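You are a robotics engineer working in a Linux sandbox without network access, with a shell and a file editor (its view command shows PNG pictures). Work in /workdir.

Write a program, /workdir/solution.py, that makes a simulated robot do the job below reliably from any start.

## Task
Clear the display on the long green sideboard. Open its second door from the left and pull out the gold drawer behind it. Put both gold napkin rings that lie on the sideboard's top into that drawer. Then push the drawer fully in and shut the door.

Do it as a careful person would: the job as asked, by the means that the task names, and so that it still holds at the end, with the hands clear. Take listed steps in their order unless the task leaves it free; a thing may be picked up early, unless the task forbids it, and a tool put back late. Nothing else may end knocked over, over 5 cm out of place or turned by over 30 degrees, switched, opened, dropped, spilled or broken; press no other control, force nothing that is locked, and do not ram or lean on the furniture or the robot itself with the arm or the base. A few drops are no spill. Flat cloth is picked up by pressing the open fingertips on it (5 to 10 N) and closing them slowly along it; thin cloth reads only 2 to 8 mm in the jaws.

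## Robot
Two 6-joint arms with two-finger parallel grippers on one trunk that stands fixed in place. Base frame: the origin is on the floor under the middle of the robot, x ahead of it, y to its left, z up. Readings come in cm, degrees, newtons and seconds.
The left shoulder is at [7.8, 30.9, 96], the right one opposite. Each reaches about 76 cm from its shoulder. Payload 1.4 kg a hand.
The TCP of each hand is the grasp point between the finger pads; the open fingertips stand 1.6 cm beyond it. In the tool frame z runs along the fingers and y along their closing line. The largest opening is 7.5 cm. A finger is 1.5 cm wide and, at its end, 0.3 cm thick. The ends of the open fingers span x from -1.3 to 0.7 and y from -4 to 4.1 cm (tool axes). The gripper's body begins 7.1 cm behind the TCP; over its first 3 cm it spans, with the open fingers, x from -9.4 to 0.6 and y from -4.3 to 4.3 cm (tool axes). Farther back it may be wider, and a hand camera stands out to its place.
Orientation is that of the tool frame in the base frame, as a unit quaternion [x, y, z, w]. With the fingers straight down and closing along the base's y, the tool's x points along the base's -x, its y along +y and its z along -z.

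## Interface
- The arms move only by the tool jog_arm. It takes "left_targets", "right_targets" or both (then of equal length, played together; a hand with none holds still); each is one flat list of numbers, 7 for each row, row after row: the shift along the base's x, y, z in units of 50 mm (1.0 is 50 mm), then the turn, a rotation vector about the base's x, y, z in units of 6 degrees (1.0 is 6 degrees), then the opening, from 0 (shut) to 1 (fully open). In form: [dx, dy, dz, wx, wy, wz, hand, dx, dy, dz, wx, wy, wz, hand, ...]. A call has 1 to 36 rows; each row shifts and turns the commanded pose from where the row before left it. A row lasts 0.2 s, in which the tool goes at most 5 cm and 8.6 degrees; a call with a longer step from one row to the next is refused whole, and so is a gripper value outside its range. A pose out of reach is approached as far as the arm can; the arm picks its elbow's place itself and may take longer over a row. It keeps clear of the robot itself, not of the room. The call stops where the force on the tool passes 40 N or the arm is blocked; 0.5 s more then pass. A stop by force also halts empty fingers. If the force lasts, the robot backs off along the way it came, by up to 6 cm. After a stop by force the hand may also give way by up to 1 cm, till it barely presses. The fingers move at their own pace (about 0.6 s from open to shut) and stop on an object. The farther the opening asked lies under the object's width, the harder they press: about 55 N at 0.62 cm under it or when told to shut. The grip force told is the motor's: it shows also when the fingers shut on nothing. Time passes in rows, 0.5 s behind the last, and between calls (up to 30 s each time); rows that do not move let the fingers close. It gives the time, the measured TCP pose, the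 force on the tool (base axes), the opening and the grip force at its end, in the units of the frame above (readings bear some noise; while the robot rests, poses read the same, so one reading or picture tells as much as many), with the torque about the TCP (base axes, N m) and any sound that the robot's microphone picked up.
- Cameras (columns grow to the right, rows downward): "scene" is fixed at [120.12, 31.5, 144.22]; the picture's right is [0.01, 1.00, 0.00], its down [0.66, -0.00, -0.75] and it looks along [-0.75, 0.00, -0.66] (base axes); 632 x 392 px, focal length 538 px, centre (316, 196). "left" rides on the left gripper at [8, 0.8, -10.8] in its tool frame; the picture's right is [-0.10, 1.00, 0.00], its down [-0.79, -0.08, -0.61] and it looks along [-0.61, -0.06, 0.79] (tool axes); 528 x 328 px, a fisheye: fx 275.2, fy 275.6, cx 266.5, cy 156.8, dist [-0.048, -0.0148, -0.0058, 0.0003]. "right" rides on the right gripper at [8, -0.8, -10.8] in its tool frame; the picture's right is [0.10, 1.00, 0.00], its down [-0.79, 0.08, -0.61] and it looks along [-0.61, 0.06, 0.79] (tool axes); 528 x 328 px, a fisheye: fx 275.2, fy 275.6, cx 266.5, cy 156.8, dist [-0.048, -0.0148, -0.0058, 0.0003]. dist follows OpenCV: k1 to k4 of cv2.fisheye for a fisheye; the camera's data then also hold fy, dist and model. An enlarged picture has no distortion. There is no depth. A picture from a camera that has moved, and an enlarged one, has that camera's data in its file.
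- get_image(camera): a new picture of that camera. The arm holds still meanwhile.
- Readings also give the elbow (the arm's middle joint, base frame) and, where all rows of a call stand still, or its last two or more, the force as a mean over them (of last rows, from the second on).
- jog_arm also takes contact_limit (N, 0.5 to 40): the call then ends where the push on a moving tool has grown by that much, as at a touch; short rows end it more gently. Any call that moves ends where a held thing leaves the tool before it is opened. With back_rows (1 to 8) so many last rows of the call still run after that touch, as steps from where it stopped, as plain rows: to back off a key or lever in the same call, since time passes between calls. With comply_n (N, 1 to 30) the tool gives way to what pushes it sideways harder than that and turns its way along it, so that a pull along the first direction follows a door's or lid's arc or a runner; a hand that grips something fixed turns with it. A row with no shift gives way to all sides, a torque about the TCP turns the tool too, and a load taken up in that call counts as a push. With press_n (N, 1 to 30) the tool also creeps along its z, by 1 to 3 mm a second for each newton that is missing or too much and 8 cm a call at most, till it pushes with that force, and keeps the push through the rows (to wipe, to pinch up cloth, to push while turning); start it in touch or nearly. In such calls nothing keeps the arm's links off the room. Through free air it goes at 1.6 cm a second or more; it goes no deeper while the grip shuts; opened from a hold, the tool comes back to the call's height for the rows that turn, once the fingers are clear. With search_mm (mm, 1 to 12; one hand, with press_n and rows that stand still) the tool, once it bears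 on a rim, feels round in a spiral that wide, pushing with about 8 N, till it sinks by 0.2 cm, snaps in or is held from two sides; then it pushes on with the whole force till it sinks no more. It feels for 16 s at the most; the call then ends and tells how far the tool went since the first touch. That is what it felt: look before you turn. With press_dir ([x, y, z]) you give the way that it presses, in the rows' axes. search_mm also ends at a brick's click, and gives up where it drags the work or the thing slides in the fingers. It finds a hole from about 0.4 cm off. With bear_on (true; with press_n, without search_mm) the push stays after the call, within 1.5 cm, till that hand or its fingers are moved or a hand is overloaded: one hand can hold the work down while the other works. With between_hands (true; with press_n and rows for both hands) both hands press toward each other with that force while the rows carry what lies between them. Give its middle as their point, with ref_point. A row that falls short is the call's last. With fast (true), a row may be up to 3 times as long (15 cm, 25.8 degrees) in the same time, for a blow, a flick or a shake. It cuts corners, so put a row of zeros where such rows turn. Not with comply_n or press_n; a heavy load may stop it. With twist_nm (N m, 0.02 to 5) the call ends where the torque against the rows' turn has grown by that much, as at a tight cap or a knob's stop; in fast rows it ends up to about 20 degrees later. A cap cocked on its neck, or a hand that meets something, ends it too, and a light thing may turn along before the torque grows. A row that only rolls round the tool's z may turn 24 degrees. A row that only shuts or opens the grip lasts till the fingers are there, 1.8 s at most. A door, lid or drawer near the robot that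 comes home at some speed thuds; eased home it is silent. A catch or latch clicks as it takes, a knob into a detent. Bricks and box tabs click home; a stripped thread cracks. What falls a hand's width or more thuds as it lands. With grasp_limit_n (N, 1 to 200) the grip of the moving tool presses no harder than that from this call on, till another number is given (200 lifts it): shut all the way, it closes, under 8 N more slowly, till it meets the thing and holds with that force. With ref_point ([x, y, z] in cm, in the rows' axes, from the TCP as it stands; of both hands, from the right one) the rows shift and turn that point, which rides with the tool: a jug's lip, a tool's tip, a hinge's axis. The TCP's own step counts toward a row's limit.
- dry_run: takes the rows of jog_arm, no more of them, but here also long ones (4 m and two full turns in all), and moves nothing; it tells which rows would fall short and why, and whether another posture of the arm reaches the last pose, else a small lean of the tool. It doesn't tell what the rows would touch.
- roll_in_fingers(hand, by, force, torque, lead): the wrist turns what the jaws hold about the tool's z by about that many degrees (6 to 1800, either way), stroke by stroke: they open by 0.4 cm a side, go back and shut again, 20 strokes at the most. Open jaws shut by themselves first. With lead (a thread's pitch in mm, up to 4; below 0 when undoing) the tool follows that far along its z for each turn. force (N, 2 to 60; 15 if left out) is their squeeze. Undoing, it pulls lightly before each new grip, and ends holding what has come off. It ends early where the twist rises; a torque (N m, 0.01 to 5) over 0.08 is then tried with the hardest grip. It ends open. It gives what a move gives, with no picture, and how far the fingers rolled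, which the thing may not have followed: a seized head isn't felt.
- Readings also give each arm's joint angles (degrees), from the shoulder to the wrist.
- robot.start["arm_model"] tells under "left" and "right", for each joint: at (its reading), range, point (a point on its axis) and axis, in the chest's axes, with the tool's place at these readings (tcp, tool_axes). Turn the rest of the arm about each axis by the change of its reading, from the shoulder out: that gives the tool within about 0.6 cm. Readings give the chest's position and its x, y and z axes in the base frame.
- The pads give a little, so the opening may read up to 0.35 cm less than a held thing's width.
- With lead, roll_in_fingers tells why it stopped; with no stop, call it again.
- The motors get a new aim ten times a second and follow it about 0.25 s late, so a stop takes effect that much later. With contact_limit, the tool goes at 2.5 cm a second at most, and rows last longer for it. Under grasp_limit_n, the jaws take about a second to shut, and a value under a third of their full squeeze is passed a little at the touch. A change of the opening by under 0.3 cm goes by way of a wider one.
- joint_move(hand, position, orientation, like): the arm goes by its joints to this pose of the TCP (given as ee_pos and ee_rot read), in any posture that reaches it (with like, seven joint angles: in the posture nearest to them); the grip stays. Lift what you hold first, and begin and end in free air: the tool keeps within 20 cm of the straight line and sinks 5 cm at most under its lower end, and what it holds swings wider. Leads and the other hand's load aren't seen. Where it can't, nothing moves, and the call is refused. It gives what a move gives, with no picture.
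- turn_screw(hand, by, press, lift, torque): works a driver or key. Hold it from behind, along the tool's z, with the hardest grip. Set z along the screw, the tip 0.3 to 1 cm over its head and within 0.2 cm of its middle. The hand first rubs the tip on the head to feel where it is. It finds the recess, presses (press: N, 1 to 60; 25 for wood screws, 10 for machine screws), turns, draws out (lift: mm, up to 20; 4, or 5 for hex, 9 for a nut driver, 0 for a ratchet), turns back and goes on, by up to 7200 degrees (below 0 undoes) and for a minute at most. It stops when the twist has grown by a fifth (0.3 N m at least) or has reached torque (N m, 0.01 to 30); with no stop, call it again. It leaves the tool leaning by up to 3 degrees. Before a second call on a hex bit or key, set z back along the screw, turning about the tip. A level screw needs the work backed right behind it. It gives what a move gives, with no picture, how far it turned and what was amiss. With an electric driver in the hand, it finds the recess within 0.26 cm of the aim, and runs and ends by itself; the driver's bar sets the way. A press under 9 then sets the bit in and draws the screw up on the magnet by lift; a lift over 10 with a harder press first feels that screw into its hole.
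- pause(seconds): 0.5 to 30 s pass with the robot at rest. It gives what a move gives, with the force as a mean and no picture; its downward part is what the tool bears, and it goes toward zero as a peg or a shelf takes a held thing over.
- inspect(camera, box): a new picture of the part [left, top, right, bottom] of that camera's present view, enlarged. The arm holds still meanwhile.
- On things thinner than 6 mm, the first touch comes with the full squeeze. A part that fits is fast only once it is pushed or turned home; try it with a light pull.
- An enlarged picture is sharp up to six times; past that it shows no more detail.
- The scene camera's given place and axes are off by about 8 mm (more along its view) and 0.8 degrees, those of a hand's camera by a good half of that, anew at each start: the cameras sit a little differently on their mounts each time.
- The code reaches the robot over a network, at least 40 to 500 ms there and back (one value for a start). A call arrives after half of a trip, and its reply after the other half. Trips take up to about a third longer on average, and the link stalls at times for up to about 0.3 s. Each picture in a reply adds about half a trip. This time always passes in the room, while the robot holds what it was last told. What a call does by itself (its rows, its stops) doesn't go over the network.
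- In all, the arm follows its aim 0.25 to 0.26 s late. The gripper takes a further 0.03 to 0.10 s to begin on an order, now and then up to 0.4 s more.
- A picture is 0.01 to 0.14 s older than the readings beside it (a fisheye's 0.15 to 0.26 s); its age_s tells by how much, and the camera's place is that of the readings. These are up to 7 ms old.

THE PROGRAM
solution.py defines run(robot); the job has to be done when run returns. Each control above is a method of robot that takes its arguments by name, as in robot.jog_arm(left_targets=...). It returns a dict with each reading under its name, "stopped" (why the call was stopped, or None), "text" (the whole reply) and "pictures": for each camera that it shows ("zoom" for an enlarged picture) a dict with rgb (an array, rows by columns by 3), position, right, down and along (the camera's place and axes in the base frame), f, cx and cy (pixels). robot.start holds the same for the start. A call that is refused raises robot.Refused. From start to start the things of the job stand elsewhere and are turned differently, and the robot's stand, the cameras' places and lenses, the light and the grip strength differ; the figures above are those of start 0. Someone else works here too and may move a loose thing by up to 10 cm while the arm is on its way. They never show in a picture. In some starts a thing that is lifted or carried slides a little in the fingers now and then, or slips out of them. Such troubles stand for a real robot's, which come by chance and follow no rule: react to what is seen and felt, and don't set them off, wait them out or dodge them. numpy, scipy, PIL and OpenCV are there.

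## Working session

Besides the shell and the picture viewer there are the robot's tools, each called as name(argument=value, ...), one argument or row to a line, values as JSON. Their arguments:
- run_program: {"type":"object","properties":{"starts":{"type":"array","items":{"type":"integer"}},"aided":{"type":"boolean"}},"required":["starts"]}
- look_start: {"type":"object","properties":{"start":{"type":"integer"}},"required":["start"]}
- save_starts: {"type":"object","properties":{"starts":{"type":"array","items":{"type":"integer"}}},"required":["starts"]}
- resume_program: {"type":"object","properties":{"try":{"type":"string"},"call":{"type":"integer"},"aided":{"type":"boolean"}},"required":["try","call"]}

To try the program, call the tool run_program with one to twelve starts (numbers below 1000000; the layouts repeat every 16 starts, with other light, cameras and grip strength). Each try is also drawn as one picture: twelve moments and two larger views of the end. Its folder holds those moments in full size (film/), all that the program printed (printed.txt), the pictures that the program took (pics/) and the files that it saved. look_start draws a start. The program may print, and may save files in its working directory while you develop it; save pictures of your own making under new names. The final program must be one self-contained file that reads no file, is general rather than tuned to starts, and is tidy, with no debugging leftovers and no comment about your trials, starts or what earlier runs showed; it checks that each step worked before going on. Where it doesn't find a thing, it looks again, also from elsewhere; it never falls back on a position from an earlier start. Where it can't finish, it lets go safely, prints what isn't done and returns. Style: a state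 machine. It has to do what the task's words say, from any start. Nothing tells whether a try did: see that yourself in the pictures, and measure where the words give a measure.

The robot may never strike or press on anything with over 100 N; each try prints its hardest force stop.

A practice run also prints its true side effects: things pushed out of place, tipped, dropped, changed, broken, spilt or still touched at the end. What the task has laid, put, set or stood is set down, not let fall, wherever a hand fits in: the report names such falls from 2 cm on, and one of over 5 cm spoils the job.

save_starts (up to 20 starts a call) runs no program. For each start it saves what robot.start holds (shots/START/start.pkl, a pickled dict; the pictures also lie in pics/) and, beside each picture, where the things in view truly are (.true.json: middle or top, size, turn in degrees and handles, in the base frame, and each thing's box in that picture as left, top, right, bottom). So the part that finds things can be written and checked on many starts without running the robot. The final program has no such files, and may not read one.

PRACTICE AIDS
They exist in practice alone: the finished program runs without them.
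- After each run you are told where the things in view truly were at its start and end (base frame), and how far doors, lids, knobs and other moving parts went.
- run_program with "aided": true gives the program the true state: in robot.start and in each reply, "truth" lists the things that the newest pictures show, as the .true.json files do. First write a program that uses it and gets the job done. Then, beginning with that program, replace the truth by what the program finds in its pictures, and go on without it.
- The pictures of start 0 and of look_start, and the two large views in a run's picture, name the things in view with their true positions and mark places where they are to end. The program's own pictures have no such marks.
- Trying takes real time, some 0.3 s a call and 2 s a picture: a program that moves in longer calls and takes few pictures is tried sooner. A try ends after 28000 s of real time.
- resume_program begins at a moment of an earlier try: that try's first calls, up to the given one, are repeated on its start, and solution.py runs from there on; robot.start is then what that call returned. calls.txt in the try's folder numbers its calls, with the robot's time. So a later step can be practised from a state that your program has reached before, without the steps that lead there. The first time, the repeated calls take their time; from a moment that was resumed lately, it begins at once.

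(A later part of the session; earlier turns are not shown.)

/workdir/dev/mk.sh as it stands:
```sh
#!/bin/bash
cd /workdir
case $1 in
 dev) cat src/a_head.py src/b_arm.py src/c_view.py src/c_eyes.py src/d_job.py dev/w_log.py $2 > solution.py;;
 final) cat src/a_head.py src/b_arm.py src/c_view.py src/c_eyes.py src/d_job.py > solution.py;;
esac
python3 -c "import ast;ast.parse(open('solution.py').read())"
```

```bash
cd /workdir && cat dev/w_log.py dev/lib0.py dev/t_inpick.py dev/x_drop.py dev/x_lay.py dev/x_lay2.py dev/x_rest.py dev/chk.sh dev/t_surv.py
```

```text
# ======== dev wrapper: logging
import pickle as _pk, time as _tm, traceback as _tb, builtins as _bi, copy as _cp
np.set_printoptions(precision=2, suppress=True, linewidth=200)
_LOG=[]
def _log(*a):
    with open('log.txt','a') as f: f.write(' '.join(map(str,a)).replace('array','').replace('np.float64','').replace('np.float32','')+'\n')
def print(*a): _log('!!',*a); _bi.print(*a)
def _plain(room):
    d=dict(vars(room)); d['rings']=[tuple(r) for r in room.rings]; d['stowed']=[tuple(r) for r in room.stowed]; return _cp.deepcopy(d)
class _Spy:
    def __init__(s,r): s._r=r; s.start=r.start; s.Refused=getattr(r,'Refused',Exception); s.truth={}; s.last=r.start; s.n=0; s.label=''; s.take(r.start)
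    def take(s,o):
        if 'left_ee_pos' in o: s.last=o
        for n in {t['name'] for t in o.get('truth',[]) or []}: s.truth[n]=[t for t in o['truth'] if t['name']==n]
    def __getattr__(s,k):
        f=getattr(s._r,k)
        def g(**kw):
            o=f(**kw); s.n+=1; s.take(o)
            if k=='jog_arm':
                a='left' if 'left_targets' in kw else 'right'
                ex=[l for l in o['text'].split('\n') if l and not l.startswith(('left_','right_','time','chest','left joints','right joints','stops so far'))]
                s.pending=(o,a,len(kw[a+'_targets'])//7,ex)
            if k in('get_image','inspect'):
                for c,p in o['pictures'].items():
                    d={kk:v for kk,v in p.items() if kk!='rgb'}
                    _pk.dump(dict(pic=d,png=cv2.imencode('.png',p['rgb'])[1],cam=kw['camera'],label=s.label,truth=o.get('truth'),alltruth=dict(s.truth),state={kk:v for kk,v in s.last.items() if kk not in('pictures','truth','text')},
                        room=_plain(_J.room),scene_origin=_J.eyes.scene_origin),open(f'v{s.n:03d}_{s.label}.pkl','wb'))
            return o
        return g
_send=Arm.send
def _send2(s,rows,**kw):
    st=_send(s,rows,**kw); o,a,n,ex=s.robot.pending; r=s.room
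    loc=(lambda p:r.local(p)) if r.origin is not None else (lambda p:p)
    _log(f"  #{s.robot.n} {o['time']:.0f}s {a[0]} n={len(rows)}",loc(s.position).round(1),'lag',turned(s.position-s.command,-r.yaw).round(1),'F',turned(s.force,-r.yaw).round(0),'w',s.width,'t%.0f'%np.degrees(np.arccos(-s.axes[2,2])),'e%.0f'%s.joints[2],[e[:330 if ("reach" in e or "passed" in e) else 60] for e in ex] or '')
    return st
Arm.send=_send2
def _true(s):
    tr=s.robot.truth; return [tr[n][0]['now'] for n in('second sideboard door','coaster drawer') if n in tr]
def _wrap(cls,name):
    f=getattr(cls,name)
    def g(s,*a,**k):
        t=_tm.process_time()
        if cls is Job: _log('==',name,f'#{s.robot.n}'); s.robot.label=name
        out='raised'
        try: out=f(s,*a,**k); return out
        finally:
            R=s.room
            if cls is Job: _log('   end',name,f'cpu {_tm.process_time()-t:.1f}','door %.1f drawer %.1f'%(R.door,R.drawer),'true',_true(s))
            elif name=='survey' and out!='raised':
                _log(f' -- survey #{s.robot.n}',[[(R.local(r.centre).round(1),'flat' if r.axis[2]>.5 else 'SIDE %.0f'%(np.degrees(np.arctan2(r.axis[1],r.axis[0]))-R.yaw)) for r in l] for l in out],'orn',[R.local(o)[:2].round() for o in R.ornaments],'co',[R.local(o)[:2].round() for o in R.coasters],'TRUE',[R.local(np.array(t['centre'])).round(1) for t in s.robot.truth.get('napkin ring',[])])
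            elif name=='measure_ring' and isinstance(out,Ring): _log(f' -- ring #{s.robot.n}',R.local(out.centre).round(1),out.axis.round(1),'orn',[R.local(o)[:2].round() for o in R.ornaments],'TRUE',[R.local(np.array(t['centre'])).round(1) for t in s.robot.truth.get('napkin ring',[])])
            else: _log(f' -- {name} #{s.robot.n}',out,_true(s) if name=='door_angle' else (R.origin,R.yaw) if name in('find_front','measure_pulls') else '')
    setattr(cls,name,g)
for _n in Job.STATES: _wrap(Job,_n)
for _n in 'find_front measure_pulls door_angle measure_knob survey measure_ring'.split(): _wrap(Eyes,_n)
def run(robot):
    global _J
    _J=Job(_Spy(robot))
    try: _J.run()
    except Exception: print(_tb.format_exc()[-900:])
import numpy as np, cv2, time, json, pickle
from scipy.spatial.transform import Rotation as Rot
from scipy.optimize import least_squares
np.set_printoptions(precision=2, suppress=True, linewidth=160)
Z=np.array([0,0,1.])
def unit(v):
    v=np.asarray(v,float); return v/np.linalg.norm(v)
def rot(axis,deg): return Rot.from_rotvec(unit(axis)*np.radians(deg)).as_matrix()
def frame(z,x):
    z=unit(z); x=np.asarray(x,float); x=unit(x-z*(x@z)); return np.column_stack([x,np.cross(z,x),z])
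class Kin:
    IDX=[0,1,3,4,5,6]
    def __init__(s,start,side):
        m=start['arm_model'][side]; c=np.array(start['chest position']); A=np.array(start['chest axes']).T
        s.q0=np.array(m['at'])[s.IDX]; s.rng=np.array(m['range'])[s.IDX]
        s.pt=np.array(m['point'])[s.IDX]@A.T+c; s.ax=np.array([unit(a) for a in np.array(m['axis'])[s.IDX]@A.T])
        s.p0=A@np.array(m['tcp'])+c; s.R0=Rot.from_matrix(A@np.array(m['tool_axes']).T).as_matrix()
        s.K=[np.array([[0,-a[2],a[1]],[a[2],0,-a[0]],[-a[1],a[0],0]]) for a in s.ax]
    def fk(s,q,full=False):
        R=np.eye(3); t=np.zeros(3); P=[];A=[]
        for i,d in enumerate(np.radians(q-s.q0)):
            P.append(R@s.pt[i]+t); A.append(R@s.ax[i])
            r=np.eye(3)+np.sin(d)*s.K[i]+(1-np.cos(d))*s.K[i]@s.K[i]
            t=t+R@(s.pt[i]-r@s.pt[i]); R=R@r
        if full: return R@s.p0+t,R@s.R0,np.array(P),np.array(A)
        return R@s.p0+t,R@s.R0
    def ik(s,p,R,q=None,margin=2,it=40):
        q=(s.q0 if q is None else q).copy()
        for _ in range(it):
            pp,RR,P,A=s.fk(q,True)
            e=np.r_[p-pp,20*Rot.from_matrix(R@RR.T).as_rotvec()]
            if np.linalg.norm(e)<0.02: break
            J=np.vstack([np.cross(A,pp-P).T,20*A.T])
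            dq=np.degrees(np.linalg.solve(J.T@J+1.0*np.eye(6),J.T@e))
            dq*=min(1,25/np.abs(dq).max())
            q=np.clip(q+dq,s.rng[:,0]+margin,s.rng[:,1]-margin)
        return q,np.linalg.norm(e)
class Arm:
    def __init__(s,robot,side):
        s.r=robot; s.side=side; s.kin=Kin(robot.start if 'arm_model' in robot.start else MODEL,side); s.read(robot.start)
        s.cp=s.p.copy(); s.cR=s.R.copy(); s.g=min(1,s.w/7.5)
    def read(s,o):
        k=s.side; s.o=o
        s.p=np.array(o[k+'_ee_pos']); s.R=Rot.from_quat(o[k+'_ee_rot']).as_matrix(); s.f=np.array(o[k+'_contact_force']); s.w=o[k+'_width']; s.q=np.array(o[k+'_joint angles'])[Kin.IDX]
    def rows(s,way,step=3.0,turn=6.0):
        out=[];p,R=s.cp,s.cR
        for P,Q,g in way:
            d=P-p; w=np.degrees(Rot.from_matrix(Q@R.T).as_rotvec())
            n=int(max(1,np.ceil(np.linalg.norm(d)/step),np.ceil(np.linalg.norm(w)/turn)))
            out+=[list(d/n/5)+list(w/n/6)+[g]]*n; p,R=P,Q
        return out
    def go(s,p=None,R=None,g=None,step=3.0,turn=6.0,tag='',**kw):
        return s.path([(s.cp if p is None else np.array(p,float),s.cR if R is None else R,s.g if g is None else g)],step,turn,tag,**kw)
    def path(s,way,step=3.0,turn=6.0,tag='',**kw):
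        rows=s.rows(way,step,turn)
        for i in range(0,len(rows),36):
            o=s.r.jog_arm(**{s.side+'_targets':[float(x) for r in rows[i:i+36] for x in r]},**kw); s.read(o)
            if o['stopped']: break
        s.cp,s.cR,s.g=way[-1]
        print(f"[{o['time']:.1f}] {s.side} {tag} cmd",s.cp,'err',s.p-s.cp,'rerr',np.degrees(Rot.from_matrix(s.R@s.cR.T).as_rotvec()),'F',s.f,'w',s.w,'q',s.q,o['stopped'] or '')
        extra=[l for l in o['text'].split('\n') if not l.startswith(('left_','right_','time','chest','left joints','right joints'))]
        if extra: print('   ',extra)
        if o['stopped'] or np.linalg.norm(s.p-s.cp)>3: s.cp,s.cR=s.p.copy(),s.R.copy()
        return o
def board(truth):
    d=[t for t in truth if t['name']=='second sideboard door'][0]
    h=np.array(d['handles'][0]);pv=np.array(d['pivot'])
    a=np.arctan2(*(pv-h)[[1,0]])-np.arctan2(2.0,46.8)
    a=np.radians(np.round(np.degrees(a)/45)*45)
    B=np.array([[np.cos(a),-np.sin(a),0],[np.sin(a),np.cos(a),0],[0,0,1]])
    return np.array([h[0],h[1],0]),B
import sys; sys.argv=sys.argv[:1]
exec(open('dev/fake.py').read().split("if __name__")[0])
for k in (0,1,2,3,8,9,10,11,13):
    st=setup(k); J=Job(Fake(st)); J.eyes.find_front('scene'); room=J.room; room.door=88.; room.drawer=24.; t=time.time()
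    room.coasters=[room.point([u,17.8-24,64.4]) for u in (4.8,36.6)]
    n=heading(room.yaw+90); uu=heading(room.yaw); o=[]
    for u,d in ((20,3.3),(20,4.5),(20,7),(20,12),(20,17),(12,3.5),(30,3.5),(2,10),(39,10)):
        r=Ring(room.point([u,DRAWER_FRONT_N-24+d,65.25]),UP); room.rings=[r]; g=J.plan_pick(r); a=g.axes
        ti=np.degrees(np.arctan2(-a[2,0],-a[2,2])); h=np.cross(a[:,1],UP); sw=np.degrees(np.arctan2(-h@uu,h@n))
        cam=J.ring_pose(r,a,0.)+J.ring_stand_off(r,a)/2+a@CAMERA
        o.append('%s%4.0f/%3.0f c%3.0f h%d'%(g.arm.name[0],sw,ti,g.cost,(~room.in_sight(cam,r.centre+circle(2.2,12))).sum()))
    print('%2d'%k,*o,sep='|')
print(time.time()-t)

# dev: lose each ring once over the drawer
_stow=Job.stow_ring
def _drop(s):
    arm=s.busy
    if arm.position[2]<TOP_Z: return _stow(s)
    _log('== forced drop')
    rng=np.random.default_rng(int(abs(arm.position[0])*1000))
    spot,goal,goal_axes=s.plan_stow(arm); positions,axes=s.plan_carry(arm,goal,goal_axes)
    arm.trim=np.zeros(3); arm.move(positions[0],axes[0],6.0)
    k=int(rng.integers(11,15)); arm.move(positions[1:k],axes[1:k],10.0)
    arm.opening=6.0; arm.move(np.vstack([positions[k:],positions[-1]+0.7*(positions[-1]-positions[-2]),positions[-1]+1.4*(positions[-1]-positions[-2])]),axes[-1],10.0)
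    arm.grip(0.0); s.held=None
    raise Trouble('FORCED drop')
Job.stow_ring=_drop
def forced_pick(ring,tilt):
    arm=L; axes=aim(arm.bearing(ring.centre),tilt); so=J.ring_stand_off(ring,axes); J.busy=arm
    arm.travel(J.ring_pose(ring,axes,0.0)+so,axes,6.8)
    room.rings=[r for r in room.rings if r is not ring]
    ring=J.eyes.measure_ring(arm,ring); p=J.ring_pose(ring,axes,0.0)
    arm.move(p+.4*so,axes,6.0); arm.settle(p+.4*so,.4); arm.follow(p,axes,2.5,contact_limit=22); arm.settle(p,.4,2); arm.grip(0.0)
    return ring
J.robot.label='lay_ring'
ring=min(room.rings,key=lambda r:gap_between(r.centre,L.foot))
ring=forced_pick(ring,44.0); c=L.axes.T@(ring.centre-L.position)
L.move(L.position+4*UP,speed=5.0)
T=np.linspace(44,-32,10); A=aim(L.bearing(ring.centre),T)
L.move(ring.centre+4*UP-A@c,A,5.0)
g=ring.centre+1.0*UP-A[-1]@c; L.settle(g+2*UP); L.follow(g-.3*UP,A[-1],2.0,contact_limit=15); L.grip(6.0); L.move(g+4.5*UP,aim(L.bearing(ring.centre),-22),6.0); L.move(g+9*UP,aim(L.bearing(ring.centre),0),6.0)
for facing in (0,50,100,150):
    try: J.eyes.survey(J.eyes.look_at(ring.centre,room.yaw+facing))
    except Trouble as e: _log(e)
J.done|={"open the door","pull out the drawer"}
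J.knob_look=None
state='find_rings'
while state not in('push_drawer',):
    J.visits[state]+=1
    if J.visits[state]>10: break
    try: state=getattr(J,state)()
    except Trouble as e: print(state,e); J.let_go(); state='find_rings'
def forced_pick(ring,tilt):
    arm=L; axes=aim(arm.bearing(ring.centre),tilt); so=J.ring_stand_off(ring,axes); J.busy=arm
    arm.travel(J.ring_pose(ring,axes,0.0)+so,axes,6.8)
    room.rings=[r for r in room.rings if r is not ring]
    ring=J.eyes.measure_ring(arm,ring); p=J.ring_pose(ring,axes,0.0)
    arm.move(p+.4*so,axes,6.0); arm.settle(p+.4*so,.4); arm.follow(p,axes,2.5,contact_limit=22); arm.settle(p,.4,2); arm.grip(0.0)
    return ring
J.robot.label='lay_ring'
room.rings=[room.on_floor(r) for r in J.eyes.survey(J.eyes.view('scene'))[0]]
ring=min(room.rings,key=lambda r:gap_between(r.centre,L.foot))
ring=forced_pick(ring,53.0); c=L.axes.T@(ring.centre-L.position)
L.move(L.position+5*UP,speed=5.0)
spot=room.point([12.0,-10.5,DRAWER_FLOOR_Z+2.2]); b=L.bearing(spot)
over=np.r_[spot[:2],81.0]
L.move(over-aim(b,15)@c,aim(b,15),8.0)
L.move(over-6*UP-aim(b,-5)@c,aim(b,-5),6.0)
tl=next(t for t in range(-26,0) if L.solve(spot-aim(b,t)@c,aim(b,t))[2]>14 and L.solve(spot+2.5*UP-aim(b,t)@c,aim(b,t))[3]<86); _log('tilt',tl); A=aim(b,tl); g=spot-A@c
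L.move(g+2.5*UP,A,6.0); L.settle(g+2*UP); L.follow(g-.5*UP,A,2.0,contact_limit=15); L.grip(6.0); L.move(g+6*UP,aim(b,-5),6.0); L.move(g+13*UP,aim(b,5),6.0)
for facing in (0,50,100,150):
    try: J.eyes.survey(J.eyes.look_at(spot,room.yaw+facing))
    except Trouble as e: _log(e)
room.stowed=[Ring(spot,UP)]
state='find_rings'
while state not in('check_drawer_in',):
    J.visits[state]+=1
    if J.visits[state]>10: break
    try: state=getattr(J,state)()
    except Trouble as e: print(state,e); J.let_go(); state='find_rings'
J.shut_door(); L.park(); R.park()

# dev: in some layouts fail check_drawer_out twice, so that it restarts from the rest pose
_cdo=Job.check_drawer_out
def _fail(s):
    if s.visits['check_drawer_out']<=2 and HOOK(s): raise Trouble('FORCED')
    return _cdo(s)
def HOOK(s):
    rings=[t['centre'] for t in s.robot.start['truth'] if t['name']=='napkin ring']
    return any(abs(c[0]-x)<0.5 and abs(c[1]-y)<0.5 for c in rings for x,y in((71.3,26.0),(66.4,13.7),(35.1,61.0),(73.6,2.0)))
Job.check_drawer_out=_fail
#!/bin/bash
# anomalies, state counts and last true ring heights
for r in "$@"; do echo "#### $r  $(grep '^== ' $r/log.txt | awk '{c[$2]++} END{for(k in c) if(c[k]>(k~/ring|check_door_open/?(k=="find_rings"?3:2):1)) printf "%s:%d ",k,c[k]}') $(grep 'TRUE' $r/log.txt | tail -1 | sed -E 's/.*TRUE//; s/[()]//g; s/ +/ /g')"
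grep -E "^!!|\['" $r/log.txt | grep -v "job is done" | sed -E "s/  +/ /g; s/\[ /[/g; s/ \]/]/g; s/stopped in row [0-9]+ \((left|right) hand\): //; s/the force on the tool //" | cut -c1-150; done
# survey on all logged pictures against the truth; prints false rings and misses
__name__='x'
exec(open('/workdir/dev/vis.py').read()); exec(open('/workdir/src/c_view.py').read()); exec(open('/workdir/src/c_eyes.py').read())
import types
def armof(d):
    c=d['cam']; st=d['state']
    return types.SimpleNamespace(position=np.array(st[c+'_ee_pos']),axes=Rotation.from_quat(st[c+'_ee_rot']).as_matrix(),width=st[c+'_width'])
def views(r,pat='*'):
    M={}
    for f in sorted(glob.glob(f'{r}/v{pat}.pkl')):
        d=load(f); V=View(d['pic']); c=d['cam']
        if c=='scene':
            if d.get('scene_origin') is not None: V.position+=d['R'].origin-d['scene_origin']
        else:
            a=armof(d)
            if M.get(c,(0,))[0]<.85 and a.width>4: M[c]=max(M.get(c,(0,np.zeros(3))),V.fit_fingers(a),key=lambda x:x[0])
            V.position+=a.axes@M[c][1]
        yield d,V
if len(sys.argv)>1 and sys.argv[0].endswith('t_surv.py'):
  ims=[]; N=[0,0,0,0]
  for r in sys.argv[1:]:
    for d,V in views(r,'*ring*'):
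        room=d['R']; E=Eyes(None,room,[]); sc={}
        fr=E.fit_ring
        def spy(v,s):
            o=fr(v,s); sc[tuple(o[1].centre)]=o[0]; return o
        E.fit_ring=spy
        top,ins=E.survey(V); T=[np.array(t['centre']) for t in d['truth'] or [] if t['name']=='napkin ring']; used=set(); bad=[]
        for g in top+ins:
            ds=[np.linalg.norm(g.centre-t) if i not in used else 99 for i,t in enumerate(T)]
            if ds and min(ds)<4.5:
                used.add(int(np.argmin(ds))); N[0]+=1
                tl=min(abs(T[int(np.argmin(ds))][2]-z) for z in(78.2,66.2))<.3
                if (g.axis[2]<.5)!=tl: N[3]+=1; bad.append(('WRONG',g))
                elif tl: print('   lying ok',round(float(sc.get(tuple(g.centre),0)),2))
            else: N[1]+=1; bad.append(('FALSE',g))
        N[2]+=len(T)-len(used)
        if bad:
            print(r[5:],os.path.basename(d['file'])[1:4],d['cam'],[(k,room.local(g.centre).round(1).tolist(),g.axis[2],round(float(sc.get(tuple(g.centre),0)),2)) for k,g in bad],[room.local(t).round(1).tolist() for t in T])
            for k,g in bad:
                im=(255*(d['pic']['rgb']/255.)**.7).astype(np.uint8); im=cv2.resize(cv2.copyMakeBorder(im,80,80,80,80,0),None,fx=1.5,fy=1.5)
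                for q in V.project(V.outline(g.centre+ring_shape(g.axis))[0]): cv2.circle(im,tuple(np.round((q+80.5)*1.5).astype(int)),1,(255,0,255),-1)
                x,y=np.clip((V.project(g.centre)+80)*1.5,120,np.array(im.shape[1::-1])-120).astype(int); im=im[y-110:y+110,x-110:x+110].copy()
                cv2.putText(im,r[14:]+':'+os.path.basename(d['file'])[1:4]+k,(2,12),0,.45,(255,255,0),1); ims.append(im)
  print('hit,false,missed,side',N)
  if ims: mont('v/%s.png'%os.environ.get('T','a'),ims[:30],6)
```

```bash
cd /workdir && cat src/c_view.py; sed -n '/def follow/,$p' src/b_arm.py
```

```text
# ---------------------------------------------------------------- pictures

class View:
    """A picture with its camera's data, and the features that things are told apart by."""

    def __init__(self, picture):
        self.position = np.array(picture["position"], float)
        self.axes = np.array([picture[key] for key in ("right", "down", "along")], float).T
        self.focal = np.array([picture["f"], picture.get("fy", picture["f"])])
        self.centre = np.array([picture["cx"], picture["cy"]])
        self.lens = picture["dist"] if picture.get("model") == "fisheye" else None
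        logs = cv2.GaussianBlur(np.log(np.asarray(picture["rgb"], np.float32) + 8), (0, 0), 0.8)
        self.colours = red, green, blue = np.moveaxis(logs, -1, 0)
        self.light = (red + green) / 2
        self.gold = self.light - blue
        self.pale = (red + blue) / 2 - green + 0.1 * self.light

    def project(self, points):
        x, y, z = np.moveaxis((points - self.position) @ self.axes, -1, 0)
        off = np.hypot(x, y) + 1e-9
        angle = np.minimum(np.arctan2(off, z), 1.45)
        if self.lens is None:
            radius = np.tan(angle)
        else:
            radius = np.where(angle < 1.0, angle * np.polyval([*self.lens[::-1], 1.0], angle ** 2), 9.0)
        return self.centre + self.focal * vectors(x, y) * (radius / off)[..., None]

    def frame(self, point):
        """Rows: two directions across the line of sight to the point, and that line."""
        sight = unit(point - self.position)
        across = unit(np.cross(self.axes[:, 1], sight))
        return np.stack([across, np.cross(sight, across), sight], -2)

    def at_height(self, point, z):
        """The point slid along its line of sight to this height."""
        return self.position + (point - self.position) * (z - self.position[2]) / (point[2] - self.position[2])

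    def angle_between(self, a, b):
        return np.arccos(unit(a - self.position) @ unit(b - self.position))

    def sample(self, image, points):
        return pixel_values(image, self.project(points))

    def blobs(self, image, centres, radius, least, most=6):
        """The centres at which a thing of this radius stands out in the image, strongest first."""
        around = circle(radius, 12)[:, :2] @ self.frame(centres)[:, :2]
        core, middle, outside = (self.sample(image, centres[:, None] + size * around) for size in (0.25, 0.55, 1.5))
        contrast = np.nan_to_num((core + middle).mean(1) / 2 - np.sort(outside, 1)[:, 7])
        found = []
        while len(found) < most and contrast.max() > least:
            found.append(centres[contrast.argmax()])
            apart = np.linalg.norm((centres - found[-1]) @ self.frame(found[-1])[:2].T, axis=1)
            contrast[apart < 1.3 * radius] = 0.0
        return found

    def outline(self, shape, count=48):
        """Points along the silhouette of a convex shape, and its outward normals in the picture."""
        pixels = self.project(shape)
        hull = cv2.convexHull(pixels.astype(np.float32), returnPoints=False)[:, 0]
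        loop = np.r_[hull, hull[0]]
        sides = np.diff(pixels[loop], axis=0) + 1e-9
        length = np.r_[0.0, np.cumsum(np.linalg.norm(sides, axis=1))]
        at = (np.arange(count) + 0.5) / count * length[-1]
        points = vectors(*(np.interp(at, length, shape[loop, k]) for k in range(3)))
        return points, unit(sides[np.searchsorted(length, at) - 1])[:, ::-1] * [1, -1]

    def fit(self, image, shapes, reach, contrast, depth=0.15):
        """The shift that lays the shapes' outlines on a fall of the image's value, and how well (0 to 1).

        It is sought within reach across the line of sight, and within about that share of the range along it;
        where the outline leaves the range in doubt, the given one is kept.
        """
        shift = np.zeros(3)
        steps = vectors(*grid(np.linspace(-1, 1, 9), np.linspace(-1, 1, 9), np.linspace(-1, 1, 5 if depth else 1)))
        for level in range(5):
            points, normals = map(np.concatenate, zip(*(self.outline(shape + shift) for shape in shapes)))
            middle = points.mean(0)
            distance = np.linalg.norm(middle - self.position)
            span = np.array([reach, reach, depth * distance]) * np.array([0.45, 0.45, 0.55]) ** level
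            shifts = (steps * span) @ self.frame(middle)
            pixels = self.project(points + shifts[:, None])
            gap = normals * max(1.5, self.focal[0] / distance * max(span[0] / 4, 0.1))
            fall = np.nan_to_num(pixel_values(image, pixels - gap) - pixel_values(image, pixels + gap))
            scores = np.tanh(fall / contrast).mean(1)
            along = (shift + shifts) @ self.frame(middle)[2] / (depth * distance or np.inf)
            best = (scores - 0.02 * along ** 2).argmax()
            shift += shifts[best]
        return shift, scores[best]

    def fit_fingers(self, arm):
        """How well this hand's fingers show (0 to 1), and by them its camera's offset in the tool frame."""
        corners = np.array([(FINGER_OUTLINE + [0, arm.width / 2, 0]) * [1, side, 1] for side in (-1, 1)])
        corners = arm.position + corners @ arm.axes.T
        sides, counts = np.diff(corners, axis=1), [10, 5, 1, 10, 10]
        shares = np.concatenate([(np.arange(count) + 0.5) / count for count in counts])[:, None]
        starts, sides = (np.repeat(part, counts, axis=1) for part in (corners[:, :-1], sides))
        points = starts + shares * sides
        normals = unit(self.project(points + 0.05 * sides) - self.project(points))[..., ::-1] * [1, -1]
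        steps = vectors(*grid(np.linspace(-1.3, 1.3, 11), np.linspace(-1.3, 1.3, 11), np.linspace(-2, 2, 9)))
        offset = np.zeros(3)
        for level in range(5):
            offsets = offset + 0.4 ** level * steps @ self.axes.T
            pixels, gap = self.project(points - offsets[:, None, None]), normals * max(1.3, 4 * 0.5 ** level)
            change = np.nan_to_num([pixel_values(image, pixels + gap) - pixel_values(image, pixels - gap)
                                    for image in self.colours])
            scores = np.tanh(np.sqrt(change.mean(0) ** 2 + 9 * change.var(0)) / 0.3).mean((1, 2))
            offset = offsets[scores.argmax()]
        return scores.max(), offset @ arm.axes


def pixel_values(image, pixels):
    return ndimage.map_coordinates(image, [pixels[..., 1], pixels[..., 0]], order=1, cval=np.nan)


def circle(radius, count=24):
    return radius * heading(np.arange(count) * 360.0 / count)


def patch(reach, step):
    side = np.arange(-reach, reach + step / 2, step)
    return vectors(*grid(side, side), 0.0)


def pull_shape(u):
    profile = [(3.05, 74.1), (0.8, 74.1), (0.0, 73.9), (-0.45, 73.5), (-0.45, 73.3), (3.05, 73.9)]
    return np.array([(u + side * PULL_WIDTH / 2, n, z) for side in (-1, 1) for n, z in profile])


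def ring_shape(axis):
    """The part of a ring that shows its colour; its very rim blends with what lies behind."""
    across = Rotation.align_vectors([axis], [UP])[0].apply(circle(RING_RADIUS))
    return 0.94 * np.concatenate([across + end * RING_HEIGHT * axis for end in (-0.5, 0.5)])


def ball_shape(radius):
    return np.concatenate([circle(radius * np.cos(a)) + radius * np.sin(a) * UP for a in np.linspace(-1.45, 1.45, 12)])


def obelisk_shape():
    return np.array([(x * half, y * half, z) for z, half in ((0.0, 2.2), (1.0, 2.2), (7.8, 0.8), (9.0, 0.05))
                     for x in (-1, 1) for y in (-1, 1)])


def pull_pairs(view):
    """Where two bright pulls seem to stand side by side on dark doors, as (origin, yaw)."""
    cell = 0.5
    x, y = np.meshgrid(np.arange(-20, 105, cell), np.arange(-115, 115, cell), indexing="ij")
    places = vectors(x, y, DOOR_TOP_Z)
    light, gold = (cv2.GaussianBlur(view.sample(image, places), (5, 5), 1.0) for image in (view.light, view.gold))
    spots = np.argwhere(light - ndimage.minimum_filter(np.nan_to_num(light, nan=9.0), 13) > 0.7)
    spots = spots[gold[tuple(spots.T)] > np.nanmedian(gold)]
    pulls = [(0.0, 1.3, 0), (-PULL_SPACING, 1.3, 0)]
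    doors = [(u, n, 0) for u in (4.0, -PULL_SPACING / 2, -PULL_SPACING - 4) for n in (1.0, -2.0)]
    doors += [(0.0, -2.5, 0), (-PULL_SPACING, -2.5, 0)]
    tops = [(u, 10.0, 0) for u in (-15, -4, 8)]
    yaws = np.arange(0.0, 360.0, 7.5)
    strength = np.zeros((len(yaws), len(spots)))
    for k, yaw in enumerate(yaws):
        cells = spots[:, None] + turned(np.array(pulls + doors + tops) - pulls[0], yaw)[:, :2] / cell
        values = np.nan_to_num(pixel_values(light.T, cells), nan=np.nanmedian(light))
        dark = values[:, 2:10].max(1)
        strength[k] = np.minimum(values[:, :2].min(1) - dark, 2 * (np.median(values[:, 10:], 1) - dark))
    found = []
    while len(found) < 3 and len(spots) and strength.max() > 0.3:
        k, best = np.unravel_index(strength.argmax(), strength.shape)
        origin = places[tuple(spots[best])] * [1, 1, 0] - turned(pulls[0], yaws[k])
        found.append((origin, yaws[k]))
        strength[:, np.linalg.norm(spots - spots[best], axis=1) * cell < 12] = 0.0
    return found


def fit_edge(view, origin, yaw, sweep):
    """The heading of the top's front edge, sought within sweep of yaw, and how well it shows (0 to 1)."""
    u, offset, spread = np.arange(-50.0, 100.0, 1.5), 0.0, 2.0
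    for _ in range(4):
        turns, offsets = grid(np.linspace(-sweep, sweep, 17), np.linspace(-spread, spread, 13))
        top, front = (view.sample(view.light, origin + turned(
            vectors(u, TOP_EDGE_N + offset + offsets[:, None] + side * max(spread / 3, 0.4), TOP_Z),
            yaw + turns[:, None])) for side in (1, -1))
        scores = np.nan_to_num(np.tanh((top - front) / 0.6)).sum(1)
        best = scores.argmax()
        yaw, offset, sweep, spread = yaw + turns[best], offset + offsets[best], sweep / 3, spread / 2.5
    return yaw, scores[best] / max(np.isfinite(top[best]).sum(), 20)
    def follow(self, positions, axes, speed=12.0, **options):
        """Take the tool through these poses at so many cm a second."""
        positions = np.vstack([self.command, np.reshape(positions, (-1, 3)) + self.trim])
        turns = Rotation.from_matrix(np.concatenate(
            [self.command_axes[None], np.broadcast_to(axes, (len(positions) - 1, 3, 3))]))
        swings = (turns[1:] * turns[:-1].inv()).as_rotvec()
        need = np.maximum(np.linalg.norm(np.diff(positions, axis=0), axis=1) / (0.2 * speed),
                          np.degrees(np.linalg.norm(swings, axis=1)) / min(7.0, 2.0 + 0.4 * speed))
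        clock = np.r_[0.0, np.cumsum(need + 1e-6)]
        at = np.interp(np.linspace(0, clock[-1], int(np.ceil(clock[-1])) + 1), clock, np.arange(len(clock)))
        leg = np.minimum(at.astype(int), len(swings) - 1)
        share = (at - leg)[:, None]
        places = positions[leg] + share * (positions[leg + 1] - positions[leg])
        poses = Rotation.from_rotvec(share * swings[leg]) * turns[leg]
        places[1:] = self.within_reach(places, poses.as_matrix())[1:]
        self.parked = False
        return self.send(list(zip(np.diff(places, axis=0),
                                  np.degrees((poses[1:] * poses[:-1].inv()).as_rotvec()))), **options)

    def move(self, positions, axes=None, speed=12.0, **options):
        """Like follow, for a move on which nothing should be met."""
        stopped = self.follow(positions, self.command_axes if axes is None else axes, speed, **options)
        nearly = np.linalg.norm(self.position - np.reshape(positions, (-1, 3))[-1]) < 2.5
        if stopped and not (stopped == "fell short" and nearly):
            raise Trouble(f"the {self.name} arm was stopped ({stopped})")

    def settle(self, position, within=0.3, tries=3):
        """Make up for the joints' give until the tool is read at this place."""
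        for _ in range(tries):
            miss = position - self.position
            if np.linalg.norm(miss) < within:
                break
            self.trim = np.clip(self.command - position + 0.9 * miss, -2.5, 2.5)
            self.move(position, speed=6.0)

    def creep(self, position, axes):
        """Go straight to a place in short steps that each make up for the joints' give, or until a touch."""
        steps, touches = int(np.linalg.norm(position - self.position) / 0.9) + 1, 0
        for goal in [*np.linspace(self.position, position, steps + 1)[1:], position, position, position]:
            if touches == 2 or np.linalg.norm(position - self.position) < 0.35:
                break
            self.trim = np.clip(self.command - self.position, -2.5, 2.5)
            touches += bool(self.follow(goal, axes, 1.5, contact_limit=20))

    def grip(self, opening):
        """Set the jaws and give their width. A stop halts them too, so they are then told again."""
        self.opening, still = opening, [(np.zeros(3), np.zeros(3))] * 3
        if self.send(still):
            self.send(still)
        return self.width

    def retreat(self):
        """Draw the tool out of a tight place, along the straight way that is freest."""
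        if self.clearance(self.joints, self.opening, self.other.joints) > 2.5:
            return
        back, inward = -self.axes[:, 2], -heading(self.bearing(self.position))
        ways = 7.0 * unit(np.array([back, back + UP, UP, 3 * UP + inward, UP + inward, 2 * UP - inward]))
        joints = self.solve(self.position + ways[:, None] * np.array([[0.3], [0.6], [1.0]]), self.axes)
        beyond = np.maximum(np.maximum(JOINT_LOW + 3 - joints, joints - JOINT_HIGH + 3), 0).sum((1, 2))
        gaps = np.minimum(self.clearance(joints, self.opening, self.other.joints), 4.0).sum(1)
        self.trim = np.zeros(3)
        self.follow(self.position + ways[(gaps - beyond).argmax()], self.axes, 6.0)

    def travel(self, position, axes, opening):
        """Go through free air to a pose, with the other arm out of the way."""
        self.other.park()
        self.go(self.solve(position, axes), opening)
        self.clicked = False

    def go(self, joints, opening):
        positions, axes = self.route(joints, max(opening, self.opening))
        self.opening = opening
        fading = np.linspace(1, 0, len(positions))[:, None] * (self.command - self.position)
        self.trim = np.zeros(3)
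        self.move((positions + fading)[1:], axes[1:], speed=18.0)

    def park(self):
        """Fold the arm over its own side of the trunk."""
        if not self.parked:
            self.go(self.home, self.opening)
            self.parked = True


def cheapest_chain(costs, joints, stiffness):
    """One option for each step, with the least sum of costs and changes of posture.

    The chain ends early where no option of a step can be used. Gives the options and the sum.
    """
    total, links, kept = None, [], []
    for cost, posture in zip(costs, joints):
        options = np.argsort(cost)[:400]
        options = options[np.isfinite(cost[options])]
        if not len(options):
            break
        if total is None:
            total = cost[options]
        else:
            change = ((posture[options][:, None] - before[None]) ** 2).sum(-1)
            through = total + np.where(change < 40.0 ** 2, stiffness * change, np.inf)
            if not np.isfinite(through).any():
                break
            links.append(through.argmin(1))
            total = through.min(1) + cost[options]
        kept.append(options)
        before = posture[options]
    if total is None:
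        return [], np.inf
    chain = [total.argmin()]
    for link in reversed(links):
        chain.insert(0, link[chain[0]])
    return [options[k] for options, k in zip(kept, chain)], total.min()
```

```bash
cd /workdir && cp -r src src_v6_keep 2>/dev/null; diff -r src src_v6 && dev/mk.sh dev && echo built
```

```text
built
```

run_program(
  starts=[960922],
  aided=true,
)

```text
start 960922: the program ran to its end; ended at 296 s after 140 calls; force stops 0; side effects: none; picture: runs/045_start960922/film.png
truly, at the start (base frame, cm): second sideboard door middle [66.7, -2.3, 48.4], turned to 0.0 degrees (shut 0.0, open 100.0); napkin ring middle [73.6, 2.0, 77.2], turned 128.0 degrees; napkin ring middle [78.8, 27.2, 77.2], turned -45.0 degrees
truly, at the end (base frame, cm): second sideboard door middle [66.6, -2.3, 48.4], turned to 0.0 degrees (shut 0.0, open 100.0)
truly, parts that move: second sideboard door turns from 0 (shut) to 100 (open) degrees: 0 at the start, 0 to 90.5 on the way, 0 at the end; first sideboard door turns from 0 (shut) to 108 (open) degrees: 0 at the start, 0 to 0 on the way, 0 at the end; coaster drawer slides from 0 (shut) to 280 (open) mm: 0 at the start, 0 to 232.7 on the way, -0 at the end; napkin drawer slides from 0 (shut) to 280 (open) mm: 0 at the start, 0 to 0 on the way, 0 at the end; left lamp price tag turns from -2 (shut) to 150 (open) degrees: -0 at the start, -0 to -0 on the way, -0 at the end; third sideboard door turns from 0 (shut) to 100 (open) degrees: 0 at the start, 0 to 0 on the way, 0 at the end
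The job is done.
```

```bash
cd /workdir && cat dev/vis.py; cat runs/044_start960922/pics/157_left.json; ls runs/045_start960922/ | tr '\n' ' '; sed -n '/== find_rings/,/== push_drawer/p' runs/045_start960922/log.txt | cut -c1-200; ls runs/044_start960922
```

```text
import pickle,glob,sys,json,os
import numpy as np, cv2
exec(open('/workdir/src/a_head.py').read())
np.set_printoptions(precision=2, suppress=True, linewidth=200)
def load(f):
    d=pickle.load(open(f,'rb')); d['pic']['rgb']=cv2.imdecode(d['png'],1); d['file']=f
    r=Room(); vars(r).update(d['room']); d['R']=r
    if 'scene_origin' in d: r.rings=[Ring(*x) for x in r.rings]; r.stowed=[Ring(*x) for x in r.stowed]
    return d
def save(name,rgb): cv2.imwrite(name,np.ascontiguousarray(rgb[...,::-1]))
def mont(name,ims,cols):
    h=max(i.shape[0] for i in ims); w=max(i.shape[1] for i in ims); rows=-(-len(ims)//cols)
    M=np.zeros((rows*h,cols*w,3),np.uint8)
    for k,i in enumerate(ims):
        if i.ndim==2: i=np.dstack([i]*3)
        M[k//cols*h:k//cols*h+i.shape[0],k%cols*w:k%cols*w+i.shape[1]]=i
    save(name,M)
def shot(k):
    st=pickle.load(open(f'/workdir/shots/{k}/start.pkl','rb')); T={}
    for c in ['scene','left','right']:
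        for t in json.load(open(f'/workdir/shots/{k}/pics/000_{c}.true.json'))['things']: T[(t['name'],tuple(t['centre']))]=t
    T=list(T.values()); R=Room(); d=[t for t in T if 'second' in t['name']]
    if d:
        d=d[0]; R.origin=np.array(d['handles'][0])*[1,1,0]; R.yaw=float(np.round(np.degrees(np.arctan2(*(np.array(d['pivot'])-R.origin)[[1,0]]))/45)*45)
    return st,T,R
{"position": [37.07, 2.59, 89.08], "right": [0.4567, 0.8887, 0.0398], "down": [0.4694, -0.2787, 0.8379], "along": [0.7558, -0.3639, -0.5444], "f": 275.2, "cx": 266.5, "cy": 156.8, "fy": 275.6, "dist": [-0.048, -0.0148, -0.0058, 0.0003], "model": "fisheye", "age_s": 0.232}calls.txt film film.png log.txt pics printed.txt solution.py v002_find_sideboard.pkl v006_find_sideboard.pkl v009_pull_door_ajar.pkl v013_pull_door_ajar.pkl v024_check_door_open.pkl v036_check_door_open.pkl v040_grip_knob.pkl v044_grip_knob.pkl v050_grip_knob.pkl v064_check_drawer_out.pkl v068_check_drawer_out.pkl v070_find_rings.pkl v074_pick_ring.pkl v077_pick_ring.pkl v081_pick_ring.pkl v091_check_ring.pkl v093_find_rings.pkl v096_pick_ring.pkl v100_pick_ring.pkl v110_check_ring.pkl v112_find_rings.pkl v125_check_drawer_in.pkl v139_check_door_shut.pkl == find_rings #68
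 -- survey #70 [[(([16.8,  9. , 75. ]), 'flat')], []] orn [([-10.,  23.])] co [([37., -6.])] TRUE [([17.6,  9.2, 77.2]), ([-7.5, 14.6, 77.2])]
   end find_rings cpu 0.4 door 91.1 drawer 24.3 true [90.5, 23.27]
== pick_ring #70
  #71 139s r n=19 [ 65.3 -47.5  97. ] lag [0.4 0.3 0.1] F [1. 3. 2.] w 7.5 t3 e101 
  #72 143s l n=16 [14.4  3.8 84.6] lag [-0.2 -0.   0.9] F [2. 5. 1.] w 6.81 t61 e52 
 -- ring #74 [17.8  8.5 78.2] [0. 0. 1.] orn [([-10.,  23.])] TRUE [([17.6,  9.2, 77.2]), ([-7.5, 14.6, 77.2])]
   end pick_ring cpu 0.2 door 91.1 drawer 24.3 true [90.5, 23.27]
== pick_ring #74
  #75 145s l n=1 [15.4  3.4 84.6] lag [-0.3  0.1  0.9] F [-4. -7.  1.] w 6.81 t61 e52 
 -- ring #77 [18.   8.5 78.1] [0. 0. 1.] orn [([-10.,  23.])] TRUE [([17.6,  9.2, 77.2]), ([-7.5, 14.6, 77.2])]
  #78 148s l n=4 [16.6  6.2 82.3] lag [-0.2  0.2  0.9] F [ -5. -11.   1.] w 6.81 t61 e35 
  #79 149s l n=1 [16.9  6.  81.6] lag [-0.2  0.2  1.1] F [2. 2. 1.] w 6.81 t61 e35 
 -- ring #81 [17.8  8.5 78. ] [0. 0. 1.] orn [([-10.,  23.])] TRUE [([17.6,  9.2, 77.2]), ([-7.5, 14.6, 77.2])]
  #82 153s l n=8 [17.9  8.2 78.4] lag [0.1 0.3 0.7] F [-4. -9.  3.] w 6.81 t66 e26 
  #83 155s l n=3 [18.   8.3 78.6] lag [0.1 0.4 0.9] F [1. 2. 0.] w 4.6 t67 e26 
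   end pick_ring cpu 0.4 door 91.1 drawer 24.3 true [90.5, 23.27]
== stow_ring #83
  #84 157s l n=5 [17.5  7.3 80.9] lag [-0.1 -0.2 -1.7] F [ 6. 14. -5.] w 4.6 t65 e34 
  #85 161s l n=16 [18.2 -8.4 68.3] lag [-0.1 -0.1  0.1] F [-3. -4.  2.] w 4.6 t56 e72 
  #86 163s l n=6 [18.5 -7.8 66.6] lag [0.2 0.5 1.2] F [-1. -1.  3.] w 4.6 t58 e69 
  #87 164s l n=3 [18.5 -7.9 66.3] lag [0.2 0.4 0.9] F [-2. -2.  2.] w 6.21 t58 e69 
  #88 166s l n=8 [18.2 -8.1 76.6] lag [-0.1  0.1 -0.7] F [ 4.  5. -4.] w 6.21 t57 e76 
   end stow_ring cpu 0.3 door 91.1 drawer 24.3 true [90.5, 23.27]
== check_ring #88
  #89 168s l n=6 [ 16.6 -14.8  80.2] lag [ 0.  -0.1 -0.8] F [-1. -3. -2.] w 7.5 t19 e51 
 -- survey #91 [[(([-8.1, 13.9, 76. ]), 'flat')], [(([19. , -7.1, 65.7]), 'flat')]] orn [([-10.,  23.])] co [([38., -4.]), ([ 6., -6.])] TRUE [([18.2, -7. , 65.2]), ([-7.5, 14.6, 77.2])]
   end check_ring cpu 0.3 door 91.1 drawer 24.3 true [90.5, 23.27]
== find_rings #91
 -- survey #93 [[(([-8.1, 13.8, 76. ]), 'flat')], [(([19. , -7.1, 65.7]), 'flat')]] orn [([-10.,  23.])] co [([ 6., -6.]), ([38., -4.])] TRUE [([18.2, -7. , 65.2]), ([-7.5, 14.6, 77.2])]
   end find_rings cpu 0.3 door 91.1 drawer 24.3 true [90.5, 23.27]
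== pick_ring #93
  #94 176s l n=11 [-9.3  8.5 85. ] lag [0.  0.2 1.2] F [-1. -4.  3.] w 6.81 t61 e52 
 -- ring #96 [-7.5 14.1 78.2] [0. 0. 1.] orn [([-10.,  23.])] TRUE [([18.2, -7. , 65.2]), ([-7.5, 14.6, 77.2])]
  #97 179s l n=4 [-8.3 11.6 82.2] lag [-0.2  0.1  0.8] F [ -1. -13.   1.] w 6.81 t61 e35 
  #98 180s l n=1 [-8.2 11.5 81.8] lag [-0.2  0.2  1. ] F [-0.  7.  1.] w 6.81 t61 e35 
 -- ring #100 [-7.4 14.1 78. ] [0. 0. 1.] orn [([-10.,  23.])] TRUE [([18.2, -7. , 65.2]), ([-7.5, 14.6, 77.2])]
  #101 184s l n=8 [-7.7 13.7 79. ] lag [-0.3  0.5  0.9] F [1. 4. 1.] w 6.81 t61 e13 
  #102 185s l n=3 [-7.6 13.7 78.9] lag [-0.2  0.5  0.9] F [-0. -2.  1.] w 4.55 t61 e12 
   end pick_ring cpu 1.3 door 91.1 drawer 24.3 true [90.5, 23.27]
== stow_ring #102
  #103 187s l n=5 [-7.6 12.4 81.1] lag [ 0.  -0.3 -1.9] F [-0.  8. -2.] w 4.55 t59 e24 
  #104 193s l n=26 [24.1 -5.7 68.4] lag [-0.3 -0.3 -0.3] F [-5. -9.  3.] w 4.55 t50 e41 
  #105 195s l n=6 [24.8 -4.6 67.3] lag [0.3 0.7 1.5] F [-4. -8.  5.] w 4.55 t52 e36 
  #106 197s l n=3 [24.8 -4.6 67.3] lag [0.3 0.7 1.4] F [-1. -2.  3.] w 6.14 t53 e36 
  #107 199s l n=8 [24.5 -5.2 76.8] lag [ 0.1  0.2 -0.8] F [ 3.  7. -2.] w 6.14 t51 e44 
   end stow_ring cpu 0.3 door 91.1 drawer 24.3 true [90.5, 23.27]
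== check_ring #107
  #108 202s l n=7 [ 18.6 -14.2  85. ] lag [-0.2 -0.3 -0.7] F [ 1.  3. -2.] w 7.5 t19 e36 
 -- survey #110 [[], [(([26.4, -4.1, 66. ]), 'flat'), (([19.4, -7.5, 65.7]), 'flat')]] orn [([-10.,  23.])] co [([ 6., -6.]), ([39., -5.])] TRUE [([18.2, -7. , 65.2]), ([25.4, -3.9, 65.2])]
   end check_ring cpu 1.1 door 91.1 drawer 24.3 true [90.5, 23.27]
== find_rings #110
 -- survey #112 [[], [(([26.4, -4.1, 66.1]), 'flat'), (([19.4, -7.5, 65.9]), 'flat')]] orn [([-10.,  23.])] co [([ 6., -6.]), ([39., -5.])] TRUE [([18.2, -7. , 65.2]), ([25.4, -3.9, 65.2])]
   end find_rings cpu 0.1 door 91.1 drawer 24.3 true [90.5, 23.27]
== push_drawer #112
calls.txt
film
film.png
pics
printed.txt
solution.py
```

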